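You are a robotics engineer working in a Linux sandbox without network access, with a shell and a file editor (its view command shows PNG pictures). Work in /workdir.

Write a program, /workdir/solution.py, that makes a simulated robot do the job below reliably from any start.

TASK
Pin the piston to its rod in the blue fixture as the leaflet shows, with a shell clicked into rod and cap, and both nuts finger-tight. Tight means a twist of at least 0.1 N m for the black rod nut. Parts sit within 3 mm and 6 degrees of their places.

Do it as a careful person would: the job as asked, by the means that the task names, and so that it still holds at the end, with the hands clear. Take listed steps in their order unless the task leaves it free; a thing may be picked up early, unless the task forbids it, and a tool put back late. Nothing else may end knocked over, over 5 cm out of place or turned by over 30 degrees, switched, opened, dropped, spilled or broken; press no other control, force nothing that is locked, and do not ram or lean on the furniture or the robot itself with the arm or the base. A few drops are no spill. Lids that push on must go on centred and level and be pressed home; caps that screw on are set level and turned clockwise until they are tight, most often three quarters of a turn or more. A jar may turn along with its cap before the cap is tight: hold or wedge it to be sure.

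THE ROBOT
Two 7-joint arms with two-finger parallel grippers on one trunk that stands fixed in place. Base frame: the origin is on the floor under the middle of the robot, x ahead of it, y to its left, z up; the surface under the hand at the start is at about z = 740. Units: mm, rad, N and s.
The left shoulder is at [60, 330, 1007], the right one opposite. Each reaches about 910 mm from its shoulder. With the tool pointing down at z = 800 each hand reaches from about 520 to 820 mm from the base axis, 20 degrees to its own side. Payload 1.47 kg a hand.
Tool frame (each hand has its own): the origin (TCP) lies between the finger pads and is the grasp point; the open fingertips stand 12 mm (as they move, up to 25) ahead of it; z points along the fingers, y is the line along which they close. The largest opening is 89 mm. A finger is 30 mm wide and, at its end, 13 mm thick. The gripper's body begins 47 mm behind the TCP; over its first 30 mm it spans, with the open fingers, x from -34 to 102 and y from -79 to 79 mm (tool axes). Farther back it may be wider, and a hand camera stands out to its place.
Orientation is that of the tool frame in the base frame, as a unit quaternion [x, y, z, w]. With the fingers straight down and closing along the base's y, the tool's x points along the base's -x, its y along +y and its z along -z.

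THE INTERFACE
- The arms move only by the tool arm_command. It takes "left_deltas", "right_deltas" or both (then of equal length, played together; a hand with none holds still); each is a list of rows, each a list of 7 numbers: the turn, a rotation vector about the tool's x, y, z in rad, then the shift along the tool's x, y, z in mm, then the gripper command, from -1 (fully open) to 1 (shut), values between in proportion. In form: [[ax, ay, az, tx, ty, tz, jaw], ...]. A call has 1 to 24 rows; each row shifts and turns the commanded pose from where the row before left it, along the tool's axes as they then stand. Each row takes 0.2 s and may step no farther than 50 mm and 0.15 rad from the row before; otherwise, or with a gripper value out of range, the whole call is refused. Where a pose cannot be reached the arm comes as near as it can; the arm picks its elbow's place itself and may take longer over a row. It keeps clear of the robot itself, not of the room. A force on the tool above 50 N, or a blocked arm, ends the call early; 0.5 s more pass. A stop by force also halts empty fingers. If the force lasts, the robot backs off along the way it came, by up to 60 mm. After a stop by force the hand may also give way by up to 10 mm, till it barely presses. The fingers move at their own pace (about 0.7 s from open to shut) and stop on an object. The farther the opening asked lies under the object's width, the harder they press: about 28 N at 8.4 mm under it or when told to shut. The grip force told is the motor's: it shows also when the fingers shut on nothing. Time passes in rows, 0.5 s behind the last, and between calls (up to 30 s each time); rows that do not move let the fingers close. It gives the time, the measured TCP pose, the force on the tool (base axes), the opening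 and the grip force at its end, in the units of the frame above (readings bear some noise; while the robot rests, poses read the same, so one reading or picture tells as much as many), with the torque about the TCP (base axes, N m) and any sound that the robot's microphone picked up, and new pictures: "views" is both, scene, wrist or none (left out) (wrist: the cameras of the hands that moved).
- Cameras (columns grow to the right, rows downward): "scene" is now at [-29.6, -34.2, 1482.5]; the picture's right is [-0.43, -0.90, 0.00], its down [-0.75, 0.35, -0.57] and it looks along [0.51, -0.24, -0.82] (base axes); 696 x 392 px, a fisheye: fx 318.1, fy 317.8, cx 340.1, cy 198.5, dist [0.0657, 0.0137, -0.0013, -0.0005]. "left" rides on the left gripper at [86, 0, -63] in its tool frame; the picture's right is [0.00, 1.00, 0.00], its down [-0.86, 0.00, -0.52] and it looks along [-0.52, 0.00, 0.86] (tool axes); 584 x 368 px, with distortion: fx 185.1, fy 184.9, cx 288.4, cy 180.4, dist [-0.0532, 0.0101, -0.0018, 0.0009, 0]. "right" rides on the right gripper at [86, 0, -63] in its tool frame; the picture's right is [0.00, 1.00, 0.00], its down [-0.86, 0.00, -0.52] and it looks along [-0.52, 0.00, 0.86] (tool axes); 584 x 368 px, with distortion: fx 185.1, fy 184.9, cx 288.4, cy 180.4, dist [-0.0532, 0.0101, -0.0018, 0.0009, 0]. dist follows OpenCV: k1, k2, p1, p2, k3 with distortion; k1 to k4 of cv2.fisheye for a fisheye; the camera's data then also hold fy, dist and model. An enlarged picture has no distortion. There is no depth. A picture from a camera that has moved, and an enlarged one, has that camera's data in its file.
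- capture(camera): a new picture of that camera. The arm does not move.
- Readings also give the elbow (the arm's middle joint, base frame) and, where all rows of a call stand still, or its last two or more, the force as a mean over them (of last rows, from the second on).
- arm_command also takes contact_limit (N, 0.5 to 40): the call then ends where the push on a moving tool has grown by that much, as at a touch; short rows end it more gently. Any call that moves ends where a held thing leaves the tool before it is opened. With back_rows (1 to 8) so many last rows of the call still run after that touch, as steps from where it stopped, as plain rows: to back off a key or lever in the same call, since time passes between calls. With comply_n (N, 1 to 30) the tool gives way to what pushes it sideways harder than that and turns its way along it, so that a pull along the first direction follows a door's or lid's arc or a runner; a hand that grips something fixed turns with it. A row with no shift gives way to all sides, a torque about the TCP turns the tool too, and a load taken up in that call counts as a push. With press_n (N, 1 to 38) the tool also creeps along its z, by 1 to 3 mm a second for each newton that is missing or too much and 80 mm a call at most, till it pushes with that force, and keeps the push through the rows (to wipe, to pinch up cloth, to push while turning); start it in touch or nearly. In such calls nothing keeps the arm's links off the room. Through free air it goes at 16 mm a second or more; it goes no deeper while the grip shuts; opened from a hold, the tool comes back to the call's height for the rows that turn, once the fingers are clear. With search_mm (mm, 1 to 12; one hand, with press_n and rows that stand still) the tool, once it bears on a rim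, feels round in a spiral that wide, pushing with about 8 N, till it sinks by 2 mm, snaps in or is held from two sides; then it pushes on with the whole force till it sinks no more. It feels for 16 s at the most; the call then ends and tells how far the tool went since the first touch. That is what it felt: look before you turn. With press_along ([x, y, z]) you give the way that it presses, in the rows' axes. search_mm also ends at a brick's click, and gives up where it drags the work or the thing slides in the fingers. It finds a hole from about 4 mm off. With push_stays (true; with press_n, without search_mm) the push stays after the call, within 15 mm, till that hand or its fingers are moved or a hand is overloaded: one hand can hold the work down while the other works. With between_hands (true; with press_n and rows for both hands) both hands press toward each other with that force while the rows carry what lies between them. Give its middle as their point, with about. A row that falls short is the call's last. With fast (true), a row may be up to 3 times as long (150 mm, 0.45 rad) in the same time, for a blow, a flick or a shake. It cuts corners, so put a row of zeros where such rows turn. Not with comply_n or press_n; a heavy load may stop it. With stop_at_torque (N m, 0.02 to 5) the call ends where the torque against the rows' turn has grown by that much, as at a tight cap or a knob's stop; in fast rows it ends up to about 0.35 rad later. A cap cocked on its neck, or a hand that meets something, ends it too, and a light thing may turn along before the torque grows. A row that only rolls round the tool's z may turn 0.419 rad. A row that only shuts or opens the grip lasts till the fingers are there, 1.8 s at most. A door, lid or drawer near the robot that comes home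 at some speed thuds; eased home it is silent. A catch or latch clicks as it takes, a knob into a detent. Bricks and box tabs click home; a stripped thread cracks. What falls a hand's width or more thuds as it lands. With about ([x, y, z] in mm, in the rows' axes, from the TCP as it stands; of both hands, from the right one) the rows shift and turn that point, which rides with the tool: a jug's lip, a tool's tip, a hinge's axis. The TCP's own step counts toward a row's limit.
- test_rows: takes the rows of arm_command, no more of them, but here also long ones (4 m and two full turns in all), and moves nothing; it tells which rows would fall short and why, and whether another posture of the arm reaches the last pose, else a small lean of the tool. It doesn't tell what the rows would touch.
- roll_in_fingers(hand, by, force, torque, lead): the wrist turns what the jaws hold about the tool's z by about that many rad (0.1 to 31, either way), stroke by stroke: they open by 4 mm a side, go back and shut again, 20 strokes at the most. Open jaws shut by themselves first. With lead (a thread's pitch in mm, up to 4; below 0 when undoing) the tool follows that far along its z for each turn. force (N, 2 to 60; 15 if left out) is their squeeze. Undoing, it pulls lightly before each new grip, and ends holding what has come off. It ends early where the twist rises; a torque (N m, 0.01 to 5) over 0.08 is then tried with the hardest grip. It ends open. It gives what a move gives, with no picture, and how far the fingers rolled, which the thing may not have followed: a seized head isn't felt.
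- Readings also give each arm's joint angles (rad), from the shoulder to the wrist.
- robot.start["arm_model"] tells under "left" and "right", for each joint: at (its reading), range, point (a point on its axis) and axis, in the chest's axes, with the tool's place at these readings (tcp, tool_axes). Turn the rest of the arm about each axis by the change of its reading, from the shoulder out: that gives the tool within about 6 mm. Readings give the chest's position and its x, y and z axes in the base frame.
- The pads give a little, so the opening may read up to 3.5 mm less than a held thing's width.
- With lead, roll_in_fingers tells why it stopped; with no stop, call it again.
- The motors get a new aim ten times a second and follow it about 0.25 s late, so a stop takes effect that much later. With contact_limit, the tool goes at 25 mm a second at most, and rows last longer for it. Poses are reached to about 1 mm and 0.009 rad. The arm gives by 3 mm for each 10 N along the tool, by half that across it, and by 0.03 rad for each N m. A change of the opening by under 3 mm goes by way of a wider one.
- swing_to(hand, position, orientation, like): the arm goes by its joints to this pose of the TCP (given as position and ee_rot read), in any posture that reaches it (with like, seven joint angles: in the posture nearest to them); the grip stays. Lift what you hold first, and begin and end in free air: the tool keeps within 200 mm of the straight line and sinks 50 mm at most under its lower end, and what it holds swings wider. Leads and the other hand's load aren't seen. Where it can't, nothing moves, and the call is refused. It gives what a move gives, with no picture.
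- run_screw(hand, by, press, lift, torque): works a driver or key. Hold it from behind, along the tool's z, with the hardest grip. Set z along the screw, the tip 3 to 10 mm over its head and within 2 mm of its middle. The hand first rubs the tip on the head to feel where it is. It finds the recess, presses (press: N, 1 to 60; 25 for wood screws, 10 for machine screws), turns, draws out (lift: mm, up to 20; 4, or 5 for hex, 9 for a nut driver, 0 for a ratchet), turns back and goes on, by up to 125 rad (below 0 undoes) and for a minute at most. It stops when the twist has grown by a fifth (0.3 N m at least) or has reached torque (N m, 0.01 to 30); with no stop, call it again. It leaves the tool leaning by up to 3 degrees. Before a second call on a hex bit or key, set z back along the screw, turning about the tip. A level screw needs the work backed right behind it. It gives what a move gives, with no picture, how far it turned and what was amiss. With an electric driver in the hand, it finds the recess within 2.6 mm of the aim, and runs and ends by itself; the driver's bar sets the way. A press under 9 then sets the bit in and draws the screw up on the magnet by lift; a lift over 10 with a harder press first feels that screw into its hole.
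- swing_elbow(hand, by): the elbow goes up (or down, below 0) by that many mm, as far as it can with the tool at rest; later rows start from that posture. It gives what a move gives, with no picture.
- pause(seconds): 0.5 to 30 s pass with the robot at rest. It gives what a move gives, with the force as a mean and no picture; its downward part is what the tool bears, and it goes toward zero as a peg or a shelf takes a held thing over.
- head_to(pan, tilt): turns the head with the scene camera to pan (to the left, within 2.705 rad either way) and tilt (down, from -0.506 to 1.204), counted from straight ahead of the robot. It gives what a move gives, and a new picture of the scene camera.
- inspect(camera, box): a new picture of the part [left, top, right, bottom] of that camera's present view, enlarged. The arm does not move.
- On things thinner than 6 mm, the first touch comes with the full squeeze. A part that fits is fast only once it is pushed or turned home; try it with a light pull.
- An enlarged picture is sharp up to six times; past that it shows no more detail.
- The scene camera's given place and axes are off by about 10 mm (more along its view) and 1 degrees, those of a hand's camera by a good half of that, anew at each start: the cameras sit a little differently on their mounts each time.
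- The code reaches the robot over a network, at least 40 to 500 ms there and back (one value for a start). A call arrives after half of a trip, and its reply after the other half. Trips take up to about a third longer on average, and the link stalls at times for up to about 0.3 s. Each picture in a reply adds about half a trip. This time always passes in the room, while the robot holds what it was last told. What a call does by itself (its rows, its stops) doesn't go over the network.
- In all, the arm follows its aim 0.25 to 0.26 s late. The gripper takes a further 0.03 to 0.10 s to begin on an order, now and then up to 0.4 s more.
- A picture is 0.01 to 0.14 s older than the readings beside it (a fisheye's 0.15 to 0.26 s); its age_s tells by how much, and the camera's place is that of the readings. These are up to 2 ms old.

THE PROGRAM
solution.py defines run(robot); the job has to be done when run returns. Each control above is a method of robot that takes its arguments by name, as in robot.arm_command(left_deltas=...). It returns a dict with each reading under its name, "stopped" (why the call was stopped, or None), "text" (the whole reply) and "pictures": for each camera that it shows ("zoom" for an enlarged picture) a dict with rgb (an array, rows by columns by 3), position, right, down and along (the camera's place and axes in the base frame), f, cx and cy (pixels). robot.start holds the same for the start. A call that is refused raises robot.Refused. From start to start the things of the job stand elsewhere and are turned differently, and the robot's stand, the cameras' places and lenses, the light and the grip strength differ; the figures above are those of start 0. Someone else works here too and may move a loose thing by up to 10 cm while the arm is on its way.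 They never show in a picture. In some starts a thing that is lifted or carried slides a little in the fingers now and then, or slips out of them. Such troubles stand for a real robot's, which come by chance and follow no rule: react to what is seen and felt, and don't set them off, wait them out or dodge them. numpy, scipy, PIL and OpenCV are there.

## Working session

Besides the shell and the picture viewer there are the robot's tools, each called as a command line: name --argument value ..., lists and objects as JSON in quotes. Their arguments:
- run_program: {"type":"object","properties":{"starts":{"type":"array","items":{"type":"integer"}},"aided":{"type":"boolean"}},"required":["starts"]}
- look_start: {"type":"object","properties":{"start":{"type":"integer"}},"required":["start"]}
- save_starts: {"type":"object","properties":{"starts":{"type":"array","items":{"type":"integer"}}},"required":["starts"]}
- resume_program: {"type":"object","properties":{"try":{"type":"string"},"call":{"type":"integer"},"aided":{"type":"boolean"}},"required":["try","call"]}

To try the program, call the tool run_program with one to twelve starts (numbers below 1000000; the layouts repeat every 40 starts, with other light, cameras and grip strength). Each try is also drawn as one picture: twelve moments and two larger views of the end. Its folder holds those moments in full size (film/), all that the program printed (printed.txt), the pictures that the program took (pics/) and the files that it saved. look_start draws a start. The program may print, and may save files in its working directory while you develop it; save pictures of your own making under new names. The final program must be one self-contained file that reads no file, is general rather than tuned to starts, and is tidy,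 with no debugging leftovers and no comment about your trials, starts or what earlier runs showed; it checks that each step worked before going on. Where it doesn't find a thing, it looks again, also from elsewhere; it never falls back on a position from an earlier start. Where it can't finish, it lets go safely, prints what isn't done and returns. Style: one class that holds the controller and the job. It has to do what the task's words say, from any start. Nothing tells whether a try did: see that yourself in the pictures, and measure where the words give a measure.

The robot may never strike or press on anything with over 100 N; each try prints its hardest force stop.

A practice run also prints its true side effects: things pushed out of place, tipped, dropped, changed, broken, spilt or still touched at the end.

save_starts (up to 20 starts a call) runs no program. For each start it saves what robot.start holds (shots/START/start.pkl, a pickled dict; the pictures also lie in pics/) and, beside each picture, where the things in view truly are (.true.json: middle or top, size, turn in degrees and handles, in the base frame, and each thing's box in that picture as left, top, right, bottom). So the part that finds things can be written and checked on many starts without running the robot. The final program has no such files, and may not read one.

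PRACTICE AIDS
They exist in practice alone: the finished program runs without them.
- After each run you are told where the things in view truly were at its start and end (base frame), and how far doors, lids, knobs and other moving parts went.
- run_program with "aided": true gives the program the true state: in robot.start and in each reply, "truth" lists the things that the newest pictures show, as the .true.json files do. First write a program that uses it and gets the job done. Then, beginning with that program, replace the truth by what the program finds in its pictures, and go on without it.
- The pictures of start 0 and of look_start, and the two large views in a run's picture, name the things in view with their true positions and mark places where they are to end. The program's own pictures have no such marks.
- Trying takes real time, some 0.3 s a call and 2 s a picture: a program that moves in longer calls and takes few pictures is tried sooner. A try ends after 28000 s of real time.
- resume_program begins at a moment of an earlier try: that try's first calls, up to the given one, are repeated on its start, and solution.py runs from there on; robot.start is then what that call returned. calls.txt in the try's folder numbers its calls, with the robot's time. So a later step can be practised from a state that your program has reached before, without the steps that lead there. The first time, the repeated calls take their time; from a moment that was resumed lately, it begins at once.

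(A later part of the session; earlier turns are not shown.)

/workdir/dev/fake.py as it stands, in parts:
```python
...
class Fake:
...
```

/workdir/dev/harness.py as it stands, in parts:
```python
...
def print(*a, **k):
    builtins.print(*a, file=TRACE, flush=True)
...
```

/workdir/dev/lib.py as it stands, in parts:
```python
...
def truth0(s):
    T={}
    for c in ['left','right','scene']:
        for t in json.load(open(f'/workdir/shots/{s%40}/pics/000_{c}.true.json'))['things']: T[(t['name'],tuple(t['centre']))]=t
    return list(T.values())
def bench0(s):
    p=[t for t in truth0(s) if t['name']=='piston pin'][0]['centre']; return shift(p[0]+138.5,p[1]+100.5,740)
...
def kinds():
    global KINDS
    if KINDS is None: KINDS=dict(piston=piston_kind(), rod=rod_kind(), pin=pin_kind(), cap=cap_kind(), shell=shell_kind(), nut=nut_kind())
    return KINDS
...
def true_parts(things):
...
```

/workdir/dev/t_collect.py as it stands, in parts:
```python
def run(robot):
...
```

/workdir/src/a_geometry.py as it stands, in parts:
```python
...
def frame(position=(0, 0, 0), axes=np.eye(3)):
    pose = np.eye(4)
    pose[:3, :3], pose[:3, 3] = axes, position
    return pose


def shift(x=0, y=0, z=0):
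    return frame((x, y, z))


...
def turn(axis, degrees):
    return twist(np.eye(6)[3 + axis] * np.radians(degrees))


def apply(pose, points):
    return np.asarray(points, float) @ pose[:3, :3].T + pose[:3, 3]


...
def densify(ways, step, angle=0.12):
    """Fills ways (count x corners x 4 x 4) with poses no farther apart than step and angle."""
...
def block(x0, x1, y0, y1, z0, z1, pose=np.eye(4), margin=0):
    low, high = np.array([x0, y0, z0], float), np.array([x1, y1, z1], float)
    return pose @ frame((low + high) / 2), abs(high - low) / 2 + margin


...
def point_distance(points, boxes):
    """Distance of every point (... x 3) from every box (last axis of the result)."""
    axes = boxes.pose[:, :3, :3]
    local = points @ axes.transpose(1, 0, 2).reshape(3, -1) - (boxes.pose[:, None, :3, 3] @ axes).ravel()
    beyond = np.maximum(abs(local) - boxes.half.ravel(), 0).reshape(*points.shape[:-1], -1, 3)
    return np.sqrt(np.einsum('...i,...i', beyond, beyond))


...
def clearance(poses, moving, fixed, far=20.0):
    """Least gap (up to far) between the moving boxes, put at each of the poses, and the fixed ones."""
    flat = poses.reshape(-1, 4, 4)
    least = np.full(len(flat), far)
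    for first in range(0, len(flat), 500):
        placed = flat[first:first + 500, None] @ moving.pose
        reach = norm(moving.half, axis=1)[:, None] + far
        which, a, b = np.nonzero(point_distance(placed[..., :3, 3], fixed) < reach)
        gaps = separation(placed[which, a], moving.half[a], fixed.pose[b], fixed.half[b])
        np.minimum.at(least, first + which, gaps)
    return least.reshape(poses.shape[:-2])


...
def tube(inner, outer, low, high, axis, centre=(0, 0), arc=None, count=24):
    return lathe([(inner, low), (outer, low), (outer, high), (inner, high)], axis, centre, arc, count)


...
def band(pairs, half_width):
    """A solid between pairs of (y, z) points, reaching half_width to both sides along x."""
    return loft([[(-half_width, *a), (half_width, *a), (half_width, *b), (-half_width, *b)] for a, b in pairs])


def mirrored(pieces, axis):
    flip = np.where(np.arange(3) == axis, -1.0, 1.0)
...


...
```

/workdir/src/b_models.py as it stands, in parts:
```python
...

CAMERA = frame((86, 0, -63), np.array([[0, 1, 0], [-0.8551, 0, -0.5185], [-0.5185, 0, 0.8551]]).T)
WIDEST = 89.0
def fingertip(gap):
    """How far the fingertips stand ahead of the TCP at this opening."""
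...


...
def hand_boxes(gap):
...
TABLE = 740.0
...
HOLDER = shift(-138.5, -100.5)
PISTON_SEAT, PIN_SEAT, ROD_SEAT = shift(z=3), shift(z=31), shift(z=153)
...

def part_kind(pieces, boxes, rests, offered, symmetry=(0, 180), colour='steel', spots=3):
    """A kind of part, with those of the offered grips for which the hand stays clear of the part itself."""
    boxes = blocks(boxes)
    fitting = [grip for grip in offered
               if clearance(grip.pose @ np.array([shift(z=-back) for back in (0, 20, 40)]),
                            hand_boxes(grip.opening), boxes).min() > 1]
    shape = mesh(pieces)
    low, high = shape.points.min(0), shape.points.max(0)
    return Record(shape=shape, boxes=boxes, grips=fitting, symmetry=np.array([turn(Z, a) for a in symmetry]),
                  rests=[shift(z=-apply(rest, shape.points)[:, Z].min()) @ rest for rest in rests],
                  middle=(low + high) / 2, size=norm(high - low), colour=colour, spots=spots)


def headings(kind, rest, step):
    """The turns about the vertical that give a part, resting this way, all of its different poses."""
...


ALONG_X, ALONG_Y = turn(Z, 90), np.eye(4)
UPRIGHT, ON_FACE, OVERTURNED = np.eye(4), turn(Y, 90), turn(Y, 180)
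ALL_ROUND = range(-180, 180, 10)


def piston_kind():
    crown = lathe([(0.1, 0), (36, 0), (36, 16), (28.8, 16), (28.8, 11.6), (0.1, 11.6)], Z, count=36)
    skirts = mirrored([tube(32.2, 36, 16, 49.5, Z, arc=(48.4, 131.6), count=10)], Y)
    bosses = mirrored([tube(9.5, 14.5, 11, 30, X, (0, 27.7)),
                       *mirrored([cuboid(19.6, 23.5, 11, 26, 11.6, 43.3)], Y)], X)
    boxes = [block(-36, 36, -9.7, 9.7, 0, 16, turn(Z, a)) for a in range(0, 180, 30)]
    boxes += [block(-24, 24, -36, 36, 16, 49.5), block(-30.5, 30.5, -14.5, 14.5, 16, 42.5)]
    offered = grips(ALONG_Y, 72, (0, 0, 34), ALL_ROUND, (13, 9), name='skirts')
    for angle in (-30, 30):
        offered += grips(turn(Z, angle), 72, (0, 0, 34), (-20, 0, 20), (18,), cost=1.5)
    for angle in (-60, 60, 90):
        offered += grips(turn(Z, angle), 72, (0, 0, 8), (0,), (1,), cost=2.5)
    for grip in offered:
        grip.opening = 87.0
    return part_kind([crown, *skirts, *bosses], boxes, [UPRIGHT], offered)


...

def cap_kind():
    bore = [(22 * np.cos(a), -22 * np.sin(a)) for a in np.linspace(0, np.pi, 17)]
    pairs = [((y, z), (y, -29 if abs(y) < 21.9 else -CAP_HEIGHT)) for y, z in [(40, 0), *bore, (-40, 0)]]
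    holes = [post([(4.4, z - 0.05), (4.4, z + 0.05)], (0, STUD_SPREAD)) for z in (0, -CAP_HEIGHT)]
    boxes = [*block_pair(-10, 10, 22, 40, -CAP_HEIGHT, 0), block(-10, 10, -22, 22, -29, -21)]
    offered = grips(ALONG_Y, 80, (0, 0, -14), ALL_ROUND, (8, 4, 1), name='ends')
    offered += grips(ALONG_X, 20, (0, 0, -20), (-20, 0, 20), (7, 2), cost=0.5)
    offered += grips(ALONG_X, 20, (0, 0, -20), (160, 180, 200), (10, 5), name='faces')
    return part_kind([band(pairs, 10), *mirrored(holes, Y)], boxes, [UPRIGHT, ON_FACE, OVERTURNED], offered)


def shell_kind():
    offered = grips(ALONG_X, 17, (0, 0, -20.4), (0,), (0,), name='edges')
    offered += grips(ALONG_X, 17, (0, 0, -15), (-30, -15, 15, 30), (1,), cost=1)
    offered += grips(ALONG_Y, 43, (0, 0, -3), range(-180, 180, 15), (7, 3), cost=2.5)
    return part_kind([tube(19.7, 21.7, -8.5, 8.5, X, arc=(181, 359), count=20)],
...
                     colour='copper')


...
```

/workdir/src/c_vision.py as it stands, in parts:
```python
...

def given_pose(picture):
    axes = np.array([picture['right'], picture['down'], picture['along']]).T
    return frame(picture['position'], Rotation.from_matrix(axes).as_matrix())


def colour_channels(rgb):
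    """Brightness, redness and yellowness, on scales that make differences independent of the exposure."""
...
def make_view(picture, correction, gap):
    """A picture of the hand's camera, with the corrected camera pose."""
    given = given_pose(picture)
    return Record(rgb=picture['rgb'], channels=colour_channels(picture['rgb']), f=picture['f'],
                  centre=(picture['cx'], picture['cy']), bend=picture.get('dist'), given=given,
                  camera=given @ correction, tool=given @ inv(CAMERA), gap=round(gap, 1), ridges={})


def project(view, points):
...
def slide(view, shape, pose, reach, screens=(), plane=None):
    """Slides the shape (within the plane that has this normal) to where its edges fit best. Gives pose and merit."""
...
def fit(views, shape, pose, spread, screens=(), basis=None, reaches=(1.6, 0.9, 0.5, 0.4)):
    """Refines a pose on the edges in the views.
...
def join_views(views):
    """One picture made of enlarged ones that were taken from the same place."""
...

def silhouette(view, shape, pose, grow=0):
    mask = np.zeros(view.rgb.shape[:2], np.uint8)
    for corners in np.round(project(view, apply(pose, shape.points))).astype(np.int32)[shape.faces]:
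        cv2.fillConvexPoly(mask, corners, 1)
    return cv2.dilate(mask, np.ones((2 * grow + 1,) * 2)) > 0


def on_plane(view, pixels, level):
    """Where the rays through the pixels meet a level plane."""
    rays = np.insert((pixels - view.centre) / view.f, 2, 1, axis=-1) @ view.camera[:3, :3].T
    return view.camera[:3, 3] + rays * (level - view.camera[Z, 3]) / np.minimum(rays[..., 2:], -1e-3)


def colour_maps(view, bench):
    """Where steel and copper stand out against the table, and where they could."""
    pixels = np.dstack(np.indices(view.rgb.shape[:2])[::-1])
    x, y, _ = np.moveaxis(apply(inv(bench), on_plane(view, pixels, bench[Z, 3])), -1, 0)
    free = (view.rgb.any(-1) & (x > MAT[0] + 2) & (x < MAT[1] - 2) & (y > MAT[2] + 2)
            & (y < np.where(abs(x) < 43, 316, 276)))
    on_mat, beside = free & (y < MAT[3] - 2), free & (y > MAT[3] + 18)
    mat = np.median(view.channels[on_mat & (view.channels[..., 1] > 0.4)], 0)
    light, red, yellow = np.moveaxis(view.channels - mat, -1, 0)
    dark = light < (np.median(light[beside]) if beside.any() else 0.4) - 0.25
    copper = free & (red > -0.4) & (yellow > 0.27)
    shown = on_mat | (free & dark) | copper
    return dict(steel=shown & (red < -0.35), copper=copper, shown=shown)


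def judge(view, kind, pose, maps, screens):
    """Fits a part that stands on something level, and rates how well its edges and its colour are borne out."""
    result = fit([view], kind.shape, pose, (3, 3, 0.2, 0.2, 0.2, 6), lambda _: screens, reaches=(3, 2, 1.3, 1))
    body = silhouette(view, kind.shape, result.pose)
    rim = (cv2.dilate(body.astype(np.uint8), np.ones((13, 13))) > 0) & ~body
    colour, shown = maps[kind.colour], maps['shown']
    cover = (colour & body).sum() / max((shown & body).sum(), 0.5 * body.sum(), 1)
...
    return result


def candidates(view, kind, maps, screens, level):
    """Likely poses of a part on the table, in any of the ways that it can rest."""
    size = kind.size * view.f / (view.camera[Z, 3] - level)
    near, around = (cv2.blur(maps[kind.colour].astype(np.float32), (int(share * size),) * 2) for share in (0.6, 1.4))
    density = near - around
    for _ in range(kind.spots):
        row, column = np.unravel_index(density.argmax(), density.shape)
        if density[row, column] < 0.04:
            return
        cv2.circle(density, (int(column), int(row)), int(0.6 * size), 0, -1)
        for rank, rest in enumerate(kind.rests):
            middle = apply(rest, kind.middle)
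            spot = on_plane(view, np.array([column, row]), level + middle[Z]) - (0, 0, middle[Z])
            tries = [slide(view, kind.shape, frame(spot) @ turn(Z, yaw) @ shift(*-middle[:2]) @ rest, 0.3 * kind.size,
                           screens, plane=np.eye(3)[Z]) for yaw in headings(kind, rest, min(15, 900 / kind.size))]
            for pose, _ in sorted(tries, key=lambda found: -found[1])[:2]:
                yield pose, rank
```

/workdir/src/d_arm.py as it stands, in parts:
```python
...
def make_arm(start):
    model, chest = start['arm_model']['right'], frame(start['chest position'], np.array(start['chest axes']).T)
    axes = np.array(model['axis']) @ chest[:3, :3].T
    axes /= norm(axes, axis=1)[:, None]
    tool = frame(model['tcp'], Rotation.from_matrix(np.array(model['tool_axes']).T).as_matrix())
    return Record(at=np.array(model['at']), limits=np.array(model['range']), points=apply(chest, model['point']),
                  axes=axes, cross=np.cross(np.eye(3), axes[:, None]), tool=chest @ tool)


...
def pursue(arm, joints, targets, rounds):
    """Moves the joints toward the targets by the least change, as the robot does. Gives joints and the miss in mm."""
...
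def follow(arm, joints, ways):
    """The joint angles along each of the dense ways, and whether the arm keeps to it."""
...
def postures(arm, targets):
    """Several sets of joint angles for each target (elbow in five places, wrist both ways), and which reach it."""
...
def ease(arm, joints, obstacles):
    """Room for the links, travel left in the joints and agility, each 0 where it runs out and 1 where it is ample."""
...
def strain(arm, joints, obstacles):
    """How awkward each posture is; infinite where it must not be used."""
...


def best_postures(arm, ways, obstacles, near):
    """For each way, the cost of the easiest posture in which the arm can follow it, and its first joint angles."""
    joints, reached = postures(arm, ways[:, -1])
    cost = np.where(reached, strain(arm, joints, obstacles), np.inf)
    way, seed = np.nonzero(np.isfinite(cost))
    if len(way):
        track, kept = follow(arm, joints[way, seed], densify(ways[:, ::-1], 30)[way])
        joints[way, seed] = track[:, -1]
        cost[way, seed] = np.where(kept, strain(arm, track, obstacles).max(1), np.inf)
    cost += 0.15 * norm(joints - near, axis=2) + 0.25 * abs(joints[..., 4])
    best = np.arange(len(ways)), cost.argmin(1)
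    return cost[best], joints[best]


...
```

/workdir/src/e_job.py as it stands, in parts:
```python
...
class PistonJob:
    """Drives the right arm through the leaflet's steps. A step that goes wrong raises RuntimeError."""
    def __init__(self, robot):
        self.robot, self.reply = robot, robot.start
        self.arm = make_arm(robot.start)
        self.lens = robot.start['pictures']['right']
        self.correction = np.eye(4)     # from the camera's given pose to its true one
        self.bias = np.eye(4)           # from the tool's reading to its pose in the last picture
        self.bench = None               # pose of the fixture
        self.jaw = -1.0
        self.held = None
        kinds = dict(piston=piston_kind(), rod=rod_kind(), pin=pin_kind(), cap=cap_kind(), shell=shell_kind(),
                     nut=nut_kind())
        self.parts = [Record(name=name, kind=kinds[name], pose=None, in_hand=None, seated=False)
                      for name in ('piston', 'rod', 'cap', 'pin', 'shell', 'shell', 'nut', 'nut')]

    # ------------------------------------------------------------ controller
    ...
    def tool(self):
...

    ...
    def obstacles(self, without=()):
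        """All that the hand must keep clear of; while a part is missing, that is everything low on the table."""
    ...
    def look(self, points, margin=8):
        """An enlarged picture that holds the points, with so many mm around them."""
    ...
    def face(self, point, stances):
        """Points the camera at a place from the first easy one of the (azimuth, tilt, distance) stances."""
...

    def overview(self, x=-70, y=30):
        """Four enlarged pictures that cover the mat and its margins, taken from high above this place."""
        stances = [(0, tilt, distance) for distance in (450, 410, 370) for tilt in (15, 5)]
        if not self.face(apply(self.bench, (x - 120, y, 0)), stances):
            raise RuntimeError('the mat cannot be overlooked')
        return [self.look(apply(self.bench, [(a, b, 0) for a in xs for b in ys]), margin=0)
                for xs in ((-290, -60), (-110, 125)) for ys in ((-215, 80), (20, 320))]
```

```bash
cd /workdir && python3 - <<'E'
p='/workdir/src/c_vision.py'; s=open(p).read()
a=s.index('def silhouette'); b=s.index('def on_plane')
s=s[:a]+'''def silhouette(view, shape, pose, grow):
    """A window of the picture, the pixels in it that the shape covers, and these grown by so many pixels."""
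    pixels = np.round(project(view, apply(pose, shape.points))).astype(np.int32)
    low = np.clip(pixels.min(0) - grow, 0, np.array(view.rgb.shape[1::-1]) - 1)
    high = np.clip(pixels.max(0) + grow + 1, low + 1, view.rgb.shape[1::-1])
    mask = np.zeros((high - low)[::-1], np.uint8)
    for corners in (pixels - low).astype(np.int32)[shape.faces]:
        cv2.fillConvexPoly(mask, corners, 1)
    return np.s_[low[1]:high[1], low[0]:high[0]], mask > 0, cv2.dilate(mask, np.ones((2 * grow + 1,) * 2)) > 0


def blank_out(maps, view, shape, pose):
    window, _, grown = silhouette(view, shape, pose, 3)
    for marks in maps.values():
        marks[window] &= ~grown


'''+s[b:]
a=s.index('def judge'); b=s.index('def candidates')
s=s[:a]+'''def judge(view, kind, pose, maps, screens):
    """Fits a part that stands on something level, and rates how well its edges and its colour are borne out."""
    result = fit([view], kind.shape, pose, (3, 3, 0.2, 0.2, 0.2, 6), lambda _: screens,
                 reaches=(*np.geomspace(max(3, kind.size / 30), 2, 3), 1.3, 1))
    window, body, grown = silhouette(view, kind.shape, result.pose, 6)
    colour, shown, rim = maps[kind.colour][window], maps['shown'][window], grown & ~body
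    cover = (colour & body).sum() / max((shown & body).sum(), 0.5 * body.sum(), 1)
    result.merit = result.share * cover * (1 - (colour & rim).sum() / max(rim.sum(), 1))
    return result


'''+s[b:]
s=s.replace("    return dict(steel=shown & (red < -0.35), copper=copper, shown=shown)","    steel = shown & (red < -0.35)\n    return dict(steel=steel, copper=copper, both=steel | copper, shown=shown)")
open(p,'w').write(s)
p='/workdir/src/b_models.py'; s=open(p).read()
s=s.replace("colour='steel', spots=3","colour='steel', spots=4")
s=s.replace("def cap_kind():","def cap_kind(lined=False):")
s=s.replace("    return part_kind([band(pairs, 10), *mirrored(holes, Y)], boxes, [UPRIGHT, ON_FACE, OVERTURNED], offered)",
"    return part_kind([band(pairs, 10), *mirrored(holes, Y), *[SHELL] * lined], boxes, [UPRIGHT, ON_FACE, OVERTURNED],\n                     offered, colour='both' if lined else 'steel', spots=6)")
s=s.replace("ALL_ROUND = range(-180, 180, 10)\n","ALL_ROUND = range(-180, 180, 10)\nSHELL = tube(19.7, 21.7, -8.5, 8.5, X, arc=(181, 359), count=20)\n")
s=s.replace("""    return part_kind([tube(19.7, 21.7, -8.5, 8.5, X, arc=(181, 359), count=20)],
                     [block(-8.5, 8.5, -21.7, 21.7, -21.7, 0)], [UPRIGHT, ON_FACE, OVERTURNED], offered,
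""","""    return part_kind([SHELL], [block(-8.5, 8.5, -21.7, 21.7, -21.7, 0)], [UPRIGHT, ON_FACE, OVERTURNED], offered,
""")
s=s.replace("""    for angle in (-30, 30):
        offered += grips(turn(Z, angle), 72, (0, 0, 34), (-20, 0, 20), (18,), cost=1.5)
    for angle in (-60, 60, 90):
        offered += grips(turn(Z, angle), 72, (0, 0, 8), (0,), (1,), cost=2.5)
""","""    for angle in (-30, -15, 15, 30):
        offered += grips(turn(Z, angle), 72, (0, 0, 34), range(-45, 46, 15), (18, 12), cost=1.5)
    for angle in range(45, 136, 15):
        offered += grips(turn(Z, angle), 72, (0, 0, 10), (-30, -15, 0, 15, 30), (3, -2), cost=2.5)
""")
open(p,'w').write(s)
p='/workdir/src/e_job.py'; s=open(p).read()
s=s.replace('''        self.parts = [Record(name=name, kind=kinds[name], pose=None, in_hand=None, seated=False)
                      for name in ('piston', 'rod', 'cap', 'pin', 'shell', 'shell', 'nut', 'nut')]
''','''        self.parts = [Record(name=name, kind=kinds[name], pose=None, in_hand=None, seated=False)
                      for name in ('piston', 'rod', 'cap', 'pin', 'shell', 'shell', 'nut', 'nut')]
''')
s=s.replace('''    def overview(self, x=-70, y=30):
        """Four enlarged pictures that cover the mat and its margins, taken from high above this place."""
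        stances = [(0, tilt, distance) for distance in (450, 410, 370) for tilt in (15, 5)]
        if not self.face(apply(self.bench, (x - 120, y, 0)), stances):
            raise RuntimeError('the mat cannot be overlooked')
        return [self.look(apply(self.bench, [(a, b, 0) for a in xs for b in ys]), margin=0)
                for xs in ((-290, -60), (-110, 125)) for ys in ((-215, 80), (20, 320))]
''','''    # ------------------------------------------------------------ finding the parts

    def find_parts(self, view, wanted):
        """Checks that the wanted parts lie where they were, and searches the view for those that do not."""
        maps, screens = colour_maps(view, self.bench), self.screens(view, without=wanted)
        holder = screens.pop(2)
        for shape, pose in screens:
            blank_out(maps, view, shape, pose)
        fixed = self.obstacles(without=self.parts)

        def accept(part, results):
            best = max(results, key=lambda result: result.merit, default=None)
            part.pose = best.pose if best and best.merit > 0.35 and best.share > 0.6 else None
            if part.pose is not None:
                screens.append((part.kind.shape, part.pose))
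                blank_out(maps, view, *screens[-1])

        screens.append(holder)
        for part in wanted:
            last = self.bench @ HOLDER @ shift(z=27) if part.pose is None and part.name == 'pin' else part.pose
            accept(part, [] if last is None else [judge(view, part.kind, last, maps, screens)])
        blank_out(maps, view, *holder)
        for part in wanted:
            if part.pose is None:
                results = []
                for pose, unusual in candidates(view, part.kind, maps, screens, self.bench[Z, 3]):
                    if clearance(shift(z=4) @ pose, part.kind.boxes, fixed) > -5:
                        results.append(judge(view, part.kind, pose, maps, screens))
                        results[-1].merit *= 0.75 if unusual else 1
                accept(part, results)

    def survey(self):
        """Brings the places of the loose parts up to date, looking from elsewhere while one is missing."""
        wanted = [part for part in self.parts if not part.seated]
        for x, y in ((-190, 30), (-150, -110), (-150, 150), (-250, 0)):
            stances = [(0, tilt, distance) for distance in (450, 410, 370) for tilt in (15, 5)]
            if self.face(apply(self.bench, (x, y, 0)), stances):
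                views = [self.look(apply(self.bench, [(a, b, 0) for a in xs for b in ys]), margin=0)
                         for xs in ((-290, -60), (-110, 125)) for ys in ((-215, 80), (20, 320))]
                self.find_parts(join_views(views), wanted)
                wanted = [part for part in wanted if part.pose is None]
                if not wanted:
                    return
        raise RuntimeError(f'the {wanted[0].name} is not to be seen')

    def measure(self, part, spread, basis=None):
        """Fits a part from close by; spread tells how far it may be from where it is thought to be."""
        pose = self.tool() @ part.in_hand if part is self.held else part.pose
        view = self.look(apply(pose, part.kind.shape.points))
        if part is self.held:
            pose, basis = view.tool @ part.in_hand, view.tool
        screens = self.screens(view, without=[part])
        starts = [pose, slide(view, part.kind.shape, pose, 6, screens, None if part is self.held else np.eye(3)[Z])[0]]
        return max((fit([view], part.kind.shape, start, spread, lambda _: screens, basis,
                        reaches=(2.5, 1.6, 1, 0.6, 0.4)) for start in starts), key=lambda result: result.share)
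''')
open(p,'w').write(s)
E
cat > src/f_handling.py <<'E'

    # ------------------------------------------------------------ choosing grips

    def cramp(self, ways, gaps, fixed):
        """The cost of the hand's nearness to things along each way, at its opening; infinite where it would touch."""
        cost = np.full(len(ways), np.inf)
        table, others = (Record(pose=fixed.pose[some], half=fixed.half[some]) for some in (np.s_[:1], np.s_[1:]))
        for gap in np.unique(gaps):
            hand, left = hand_boxes(gap), np.flatnonzero(gaps == gap)
            left = left[clearance(ways[left], hand, table, far=2).min(1) > 1]
            left = left[clearance(ways[left, 0], hand, others, far=2) > 1]
            if len(left):
                room = clearance(densify(ways[left], 14), hand, others, far=10).min(1)
                cost[left] = np.where(room > 1, 3 * (1 - room / 10) ** 2, np.inf)
        return cost

    def options(self, part, paths, grips, picking):
        """For each path and each grip, the cheapest way of the tool, with its cost and its first joint angles.

        A path leads the part from free air to where it rests; for picking it is run backward.
        """
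        fixed = self.obstacles(without=[part])
        holds = part.kind.symmetry @ np.array([grip.pose for grip in grips])[:, None]
        ways = paths[:, None, None, ::-1] @ holds[:, :, None]
        shape, ways = ways.shape[:3], ways.reshape(-1, *paths.shape[1:])
        ways = np.concatenate([ways[:, :1] @ shift(z=-STANDOFF), ways], 1)
        cost, widths, openings = (np.broadcast_to(column[:, None], shape).flatten() for column in
                                  np.array([(grip.cost, grip.width, grip.opening) for grip in grips]).T)
        cost += self.cramp(ways[:, 1::-1], openings, fixed)
        good = np.isfinite(cost)
        cost[good] += self.cramp(ways[good, 1:], widths[good], fixed)
        good, joints = np.isfinite(cost), np.zeros((len(ways), 7))
        ways = ways if picking else ways[:, ::-1]
        if good.any():
            effort, joints[good] = best_postures(self.arm, ways[good], fixed, self.joints())
            cost[good] += effort
        best = cost.reshape(shape).argmin(2) + np.arange(0, len(ways), shape[2]).reshape(shape[:2])
        return Record(cost=cost[best], ways=ways[best], joints=joints[best], grips=grips)

    def free_spots(self, part):
        """Places on the mat where the part can be laid down with room for the hand, the best first."""
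        spots = apply(self.bench, [(x, y, 20) for x in range(-230, 41, 15) for y in range(-140, 181, 15)])
        fixed = self.obstacles(without=[part])
        room = point_distance(spots, Record(pose=fixed.pose[1:], half=fixed.half[1:])).min(1)
        merit = np.minimum(room, part.kind.size / 2 + 45) - 0.08 * norm(spots - (480, -270, TABLE), axis=1)
        for _ in range(4):
            spot = spots[merit.argmax()]
            merit[norm(spots - spot, axis=1) < 60] = -np.inf
            yield frame((*spot[:2], self.bench[Z, 3]))

    def layings(self, part, spot, rests):
        """Paths that lay the part down at the spot, clear of other things."""
        kind = part.kind
        poses = np.array([spot @ turn(Z, yaw) @ shift(*-apply(rest, kind.middle)[:2]) @ rest
                          for rest in rests for yaw in headings(kind, rest, 30)])
        poses = poses[clearance(shift(z=12) @ poses, kind.boxes, self.obstacles(without=[part])) > 10]
        return np.stack([shift(z=LIFT) @ poses, poses], 1)

    def plan(self, part, path):
        """How to pick the part up, and where to lay it down first if that grip does not serve for the path."""
        grips = part.kind.grips
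        picks = self.options(part, np.array([[shift(z=LIFT) @ part.pose, part.pose]]), grips, True)
        if not np.isfinite(picks.cost).any():
            return None, None
        puts = self.options(part, path[None], grips, False).cost[0] if path is not None else np.zeros(len(grips))
        direct = picks.cost[0] + puts + (np.inf if path is None else 0)
        cost, choice, laying = direct.min(), direct.argmin(), None
        first, second = (np.argsort(costs)[:min(30, np.isfinite(costs).sum())] for costs in (picks.cost[0], puts))
        for spot in self.free_spots(part) if cost > 14 else ():
            paths = self.layings(part, spot, part.kind.rests)
            if not len(paths):
                continue
            down = self.options(part, paths, [grips[i] for i in first], False).cost + picks.cost[0, first]
            again = self.options(part, paths, [grips[i] for i in second], True).cost + puts[second]
            totals = down.min(1) + np.minimum(again.min(1), 100)
            if totals.min() < cost:
                cost, laying = totals.min(), paths[totals.argmin()]
                choice = first[down[totals.argmin()].argmin()]
            if cost < 20:
                break
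        if not np.isfinite(cost):
            return None, None
        return Record(grip=grips[choice], way=picks.ways[0, choice], joints=picks.joints[0, choice], cost=cost), laying
E
sed -i 's/^EASY_POSTURE = .*/&\nSTANDOFF, LIFT = 65, 40/' src/e_job.py
cat > /tmp/p1.py <<'E'
exec(open('/workdir/dev/fake.py').read())
def job(s):
    j=PistonJob(Fake(s)); j.bench=bench0(s); TP=true_parts(truth0(s))
    for p in list(j.parts):
        k=[i for i,(n,T) in enumerate(TP) if n==p.name]
        if k: p.pose=TP.pop(k[0])[1]
        else: j.parts=[q for q in j.parts if q is not p]
    j.face(apply(j.bench,(-190,30,0)),[(0,15,450),(0,15,410),(0,5,410)])
    return j
def desc(j,T):
    z=T[:3,2]; x=T[:3,0]; return f"t{np.degrees(np.arccos(-z[2])):.0f}a{np.degrees(np.arctan2(z[1],z[0])) if z[2]>-.999 else np.degrees(np.arctan2(x[1],x[0])):.0f}{'U' if x[2]>-.01 else 'D'}"
P=lambda *a: np.array(a)
for s in map(int,sys.argv[1:]):
    j=job(s); B=j.bench; line=f'{s}:'; t0=time.time()
    by=lambda n:[p for p in j.parts if p.name==n and not p.seated]
    cap=by('cap')[0]; flip=turn(Y,180)
    steps=[('piston',lambda:B@P(shift(-75,0,45),shift(-62,0,4.5),shift(-1,0,4)),lambda:B@PISTON_SEAT),
           ('rod',lambda:B@P(shift(-50,0,205),shift(0,0,200),ROD_SEAT),lambda:B@ROD_SEAT),
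           ('pin',lambda:B@P(shift(-85,0,50),shift(-70,0,31),shift(-24,0,31)),lambda:B@PIN_SEAT),
           ('shell',lambda:B@P(shift(z=225),shift(z=159)),lambda:B@ROD_SEAT),
           ('shell',lambda:cap.pose@P(shift(z=45),shift(z=6)),lambda:shift(z=-500)),
           ('cap',lambda:B@P(shift(z=215)@flip,ROD_SEAT@flip),lambda:B@ROD_SEAT@flip),
           ('nut',lambda:B@P(shift(0,32,225),shift(0,32,180)),lambda:B@shift(0,32,179.5)),
           ('nut',lambda:B@P(shift(0,-32,225),shift(0,-32,180)),lambda:B@shift(0,-32,179.5))]
    for n,path,end in steps:
        if not by(n): continue
        p=by(n)[0]; line+=f' |{n}'
        for k in range(4):
            c,lay=j.plan(p,path())
            if c is None: line+=' FAIL'; break
            line+=f' {c.cost:.0f}{c.grip.name[:2]}:{desc(j,c.way[1])}'
            if lay is None: line+='>'+desc(j,path()[-1]@c.grip.pose); break
            p.pose=lay[-1]; line+='>L'
        p.pose=end(); p.seated=True
    print(line,f'{time.time()-t0:.0f}s',flush=True)
E
python3 /tmp/p1.py 0 12 14
```

```text
Traceback (most recent call last):
  File "/tmp/p1.py", line 1, in <module>
    exec(open('/workdir/dev/fake.py').read())
    ~~~~^^^^^^^^^^^^^^^^^^^^^^^^^^^^^^^^^^^^^
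  File "<string>", line 1, in <module>
  File "<string>", line 2, in <module>
  File "/workdir/src/f_handling.py", line 4
    def cramp(self, ways, gaps, fixed):
IndentationError: unexpected indent
```

```bash
cd /workdir && sed -i "s|^for f in sorted(glob.glob('/workdir/src/\[a-z\]_\*.py')): exec.*|open('/tmp/src_all.py','w').write(''.join(open(f).read() for f in sorted(glob.glob('/workdir/src/[a-z]_*.py')))); exec(compile(open('/tmp/src_all.py').read(),'/tmp/src_all.py','exec'))|" dev/lib.py && python3 /tmp/p1.py 0 12 14
```

```text
0: |piston 6sk:t40a-169D>t40a-180D |rod 7en:t15a174U>t75a-0D |pin 6en:t15a180D>t15a-0D |shell 106:t30a-162D>L 106:t30a-120D>L 106:t30a-120D>L 106:t30a-120D>L |shell 106:t15a180D>L 106:t15a-120D>L 106:t15a-120D>L 106:t15a-120D>L |cap 100en:t10a161D>L 100en:t10a-150D>L 100en:t10a-150D>L 100en:t10a-150D>L |nut 6fl:t0a35U>t0a0U |nut 5fl:t0a-2U>t0a0U 281s
12: |piston 13:t30a-83D>L 6sk:t50a-120U>t50a-180U |rod 9en:t0a180U>t90a-180D |pin 6en:t15a180D>t15a-0D |shell 105:t15a174D>L 105:t0a30U>L 105:t0a30U>L 105:t0a30U>L |shell 106:t15a143D>L 105:t0a30U>L 105:t0a30U>L 105:t0a30U>L |cap 100en:t0a80U>L 100en:t0a30U>L 100en:t0a30U>L 100en:t0a30U>L |nut 4fl:t0a41U>t0a0U |nut 4fl:t0a39U>t0a0U 177s
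Still running in the background as job /tmp/bash_jobs.1000/afd641526bec (pid 2785).
```

```bash
cd /workdir && kill -- -$(cat /tmp/bash_jobs.1000/afd641526bec/pid) 2>/dev/null; python3 -c "import scipy,numpy;print(scipy.__version__,numpy.__version__)"; sed -n '1,/^P=/p' /tmp/p1.py > dev/plib.py; cat > /tmp/p2.py <<'E'
exec(open('/workdir/dev/plib.py').read())
import cProfile,pstats
j=job(0); B=j.bench
sh=j.parts[4]; g=sh.kind.grips
print([(x.name,x.cost) for x in g[:3]])
print(j.options(sh,P([shift(z=40)@sh.pose,sh.pose]),g[:2],True).cost)
j.parts[1].pose=B@ROD_SEAT
print(j.options(sh,(B@P(shift(z=225),shift(z=159)))[None],g[:2],False).cost)
cap=j.parts[2]; flip=turn(Y,180)
o=j.options(cap,(B@P(shift(z=215)@flip,ROD_SEAT@flip))[None],cap.kind.grips,False)
print([(x.name,desc(j,w[-2]),round(c,1)) for x,c,w in zip(o.grips,o.cost[0],o.ways[0]) if np.isfinite(c)][::3])
cProfile.run("j.plan(cap,B@P(shift(z=215)@flip,ROD_SEAT@flip))",'/tmp/prof'); pstats.Stats('/tmp/prof').sort_stats('tottime').print_stats(8)
E
python3 /tmp/p2.py | sed 's/np.float64//g' | cut -c1-1500
```

```text
1.16.1 2.3.5
[('edges', 0.0), ('edges', 0.0), ('', 1.0)]
[[inf inf]]
[[1.39 1.39]]
[('ends', 't0a0U', (1.6)), ('ends', 't0a0U', (2.0)), ('ends', 't10a-0U', (1.9)), ('ends', 't10a180D', (1.9)), ('ends', 't20a-0U', (2.2)), ('ends', 't20a180D', (2.7)), ('ends', 't30a-0U', (2.4)), ('ends', 't40a-0D', (5.3)), ('ends', 't30a-180D', (3.0)), ('ends', 't30a0U', (2.4)), ('ends', 't20a-180D', (2.7)), ('ends', 't10a0U', (1.9)), ('ends', 't10a-180D', (2.3)), ('faces', 't20a-90U', (1.2)), ('faces', 't0a90U', (0.4)), ('faces', 't0a90U', (0.8)), ('faces', 't20a-90U', (1.6))]
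Mon Dec 21 08:30:58 2026    /tmp/prof

         131822 function calls in 25.448 seconds

   Ordered by: internal time
   List reduced from 180 to 8 due to restriction <8>

   ncalls  tottime  percall  cumtime  percall filename:lineno(function)
      205    6.710    0.033    8.568    0.042 /tmp/src_all.py:93(point_distance)
      292    5.525    0.019    5.946    0.020 /tmp/src_all.py:708(forward)
       71    2.322    0.033   12.362    0.174 /tmp/src_all.py:723(pursue)
      205    1.116    0.005    1.116    0.005 {built-in method numpy._core._multiarray_umath.c_einsum}
     1685    0.781    0.000    0.781    0.000 {built-in method builtins.abs}
     2726    0.733    0.000    0.733    0.000 {method 'reduce' of 'numpy.ufunc' objects}
```

```bash
cd /workdir && python3 - <<'E'
p='/workdir/src/b_models.py'; s=open(p).read()
s=s.replace("CAMERA = frame((86, 0, -63), np.array([[0, 1, 0], [-0.8551, 0, -0.5185], [-0.5185, 0, 0.8551]]).T)","CAMERA = shift(86, 0, -63) @ turn(Y, -31.231) @ turn(Z, 90)")
s=s.replace("offered = grips(ALONG_Y, 80, (0, 0, -14), ALL_ROUND, (8, 4, 1), name='ends')","offered = grips(ALONG_Y, 80, (0, 0, -18), ALL_ROUND, (8, 4, 0), name='ends')")
open(p,'w').write(s)
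p='/workdir/src/d_arm.py'; s=open(p).read()
s=s.replace("""    model, chest = start['arm_model']['right'], frame(start['chest position'], np.array(start['chest axes']).T)
""","""    model, chest = start['arm_model']['right'], squared(start['chest position'], start['chest axes'])
""").replace("""    tool = frame(model['tcp'], Rotation.from_matrix(np.array(model['tool_axes']).T).as_matrix())
""","""    tool = squared(model['tcp'], model['tool_axes'])
""")
s=s.replace('''    joints, reached = postures(arm, ways[:, -1])
    cost = np.where(reached, strain(arm, joints, obstacles), np.inf)
    way, seed = np.nonzero(np.isfinite(cost))
    if len(way):
        track, kept = follow(arm, joints[way, seed], densify(ways[:, ::-1], 30)[way])
        joints[way, seed] = track[:, -1]
        cost[way, seed] = np.where(kept, strain(arm, track, obstacles).max(1), np.inf)
    cost += 0.15 * norm(joints - near, axis=2) + 0.25 * abs(joints[..., 4])
    best = np.arange(len(ways)), cost.argmin(1)
    return cost[best], joints[best]
''','''    _, distinct, alike = np.unique(np.round(ways[:, -1, :3, :3].reshape(-1, 9) + 1e-4, 1), True, True, axis=0)
    joints, reached = postures(arm, ways[distinct, -1])
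    cost = np.where(reached, strain(arm, joints, obstacles), np.inf)
    extra = 0.15 * norm(joints - near, axis=2) + 0.25 * abs(joints[..., 4])
    cost[np.argsort(np.argsort(cost + extra)) >= 4] = np.inf
    way, seed = np.nonzero(np.isfinite(cost))
    if len(way):
        track, kept = follow(arm, joints[way, seed], densify(ways[distinct, ::-1], 35)[way])
        joints[way, seed] = track[:, -1]
        cost[way, seed] = np.where(kept, strain(arm, track, obstacles).max(1), np.inf)
    best = alike, (cost + extra).argmin(1)[alike]
    return (cost + extra)[best], pursue(arm, joints[best], ways[:, 0], 3)[0]
''').replace('''    """For each way, the cost of the easiest posture in which the arm can follow it, and its first joint angles."""''','''    """For each way, the cost of the easiest posture in which the arm can follow it, and its first joint angles.

    The ways lie close together, so those that end turned alike are rated once.
    """''')
open(p,'w').write(s)
p='/workdir/src/a_geometry.py'; s=open(p).read()
s=s.replace('''def shift(x=0''','''def squared(position, axes):
    """The pose with these x, y and z axes, made exactly square."""
    return frame(position, Rotation.from_matrix(np.transpose(axes)).as_matrix())


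def shift(x=0''')
open(p,'w').write(s)
p='/workdir/src/c_vision.py'; s=open(p).read()
s=s.replace('''def given_pose(picture):
    axes = np.array([picture['right'], picture['down'], picture['along']]).T
    return frame(picture['position'], Rotation.from_matrix(axes).as_matrix())


''','').replace("given = given_pose(picture)","given = squared(picture['position'], [picture[axis] for axis in ('right', 'down', 'along')])")
open(p,'w').write(s)
E
cat > /tmp/p2.py <<'E'
exec(open('/workdir/dev/plib.py').read())
print(CAMERA)
j=job(0); B=j.bench
sh=j.parts[4]; g=sh.kind.grips; fx=j.obstacles(without=[sh])
T=sh.pose@g[0].pose; print(T, sh.pose)
for i in range(len(fx.pose)):
    c=clearance(T,hand_boxes(28.),Record(pose=fx.pose[i:i+1],half=fx.half[i:i+1]))
    if c<10: print(i,c)
q,ok=postures(j.arm,T[None]); print(ok, ease(j.arm,q,fx)[:,0])
E
python3 /tmp/p2.py
```

```text
[[  0.    -0.86  -0.52  86.  ]
 [  1.     0.     0.     0.  ]
 [  0.    -0.52   0.86 -63.  ]
 [  0.     0.     0.     1.  ]]
[[ -0.31   0.95   0.   361.  ]
 [  0.95   0.31   0.   -74.  ]
 [  0.     0.    -1.   765.29]
 [  0.     0.     0.     1.  ]] [[  0.95  -0.31   0.   361.  ]
 [  0.31   0.95   0.   -74.  ]
 [  0.     0.     1.   761.7 ]
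 [  0.     0.     0.     1.  ]]
0 1.4762732639750313
[[ True  True  True  True  True  True  True  True  True  True  True  True  True  True  True]] [[ 2.05  2.05  1.15  1.2   2.08  1.65  1.64  1.5   1.55  1.6   1.65  1.27  1.64  1.61  1.56]
 [ 1.14  1.18  1.18  1.17  1.17 -0.1   0.23  0.6   0.79  0.62 -0.1   1.26  0.23  0.57  0.95]
 [ 1.48  1.03  1.03  1.04  1.04  1.96  1.97  1.83  1.88  1.95  1.96  1.83  1.97  1.96  1.9 ]]
```

```bash
cd /workdir && cat > /tmp/p2.py <<'E'
exec(open('/workdir/dev/plib.py').read())
j=job(0); B=j.bench
sh=j.parts[4]; g=sh.kind.grips; fx=j.obstacles(without=[sh])
T=sh.pose@g[0].pose
w=P([T@shift(z=-65),T,shift(z=40)@T])
print(j.cramp(w[:,1::-1],P(28.),fx),j.cramp(w[:,1:],P(17.),fx),best_postures(j.arm,w,fx,j.joints()))
print(clearance(w,hand_boxes(17.),fx), fingertip(17),fingertip(28))
E
python3 /tmp/p2.py
```

```text
[inf] [inf] (array([0.28]), array([[ 0.7 , -0.02, -0.  ,  2.5 , -0.  ,  0.66, -1.18]]))
[[20.   1.3 20. ]] 23.99085846830346 23.814585204328576
```

```bash
cd /workdir && sed -i 's/least = np.full(len(flat), far)/least = np.full(len(flat), float(far))/' src/a_geometry.py && sed -i "s/line+='>'+desc(j,path()\[-1\]@c.grip.pose)/line+='>'+desc(j,j.options(p,path()[None],[c.grip],False).ways[0,0,-2])/" /tmp/p1.py && timeout 500 python3 /tmp/p1.py 0 12 14 20
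```

```text
0: |piston 8sk:t40a-169U>t40a0U |rod 7en:t15a174U>t75a0D |pin 6en:t15a180D>t15a-0D |shell 1ed:t0a108U>t0a90U |shell 2ed:t0a90U>tnana71U |cap 101en:tnana-19U>L 100en:t0a30U>L 100en:t0a30U>L 100en:t0a30U>L |nut 6:t15a-145D>t15a-120D |nut 4fl:t0a-2U>t0a0U 31s
12: |piston 13:t30a-113D>L 6sk:t50a-120U>t50a0U |rod 9en:t0a180U>t90a0D |pin 6en:t15a180D>t15a-0D |shell 1ed:t0a84U>t0a90U |shell 2ed:t0a53U>t0a-10U |cap 100en:t0a80U>L 100en:t0a30U>L 100en:t0a30U>L 100en:t0a30U>L |nut 4fl:t0a41U>t0a0U |nut 4fl:t0a39U>t0a0U 25s
14: |piston 18:t15a-70D>L 8sk:t50a-0U>t50a-0U |rod 6en:t5a23U>t95a0U |pin 7en:t20a180D>t20a-0D |shell 1ed:t0a100U>t0a90U |shell 1ed:t0a-58U>t0a86U |cap 100en:t0a-4U>L 100en:t0a30U>L 100en:t0a30U>L 100en:t0a30U>L |nut 4fl:t0a104U>t0a0U |nut 7:t15a-10D>t15a120D 26s
20: |piston 5sk:t50a15D>t50a0D |rod 6en:t0a163U>t90a0D |pin 5en:t20a180D>t20a-0D |shell 1ed:t0a108U>t0a90U |shell 1ed:t0a-58U>t0a71U |cap 100en:t0a-19U>L 100en:t0a0U>L 100en:t0a0U>L 100en:t0a0U>L |nut FAIL |nut FAIL 29s/tmp/p1.py:11: RuntimeWarning: invalid value encountered in arccos
  z=T[:3,2]; x=T[:3,0]; return f"t{np.degrees(np.arccos(-z[2])):.0f}a{np.degrees(np.arctan2(z[1],z[0])) if z[2]>-.999 else np.degrees(np.arctan2(x[1],x[0])):.0f}{'U' if x[2]>-.01 else 'D'}"
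```

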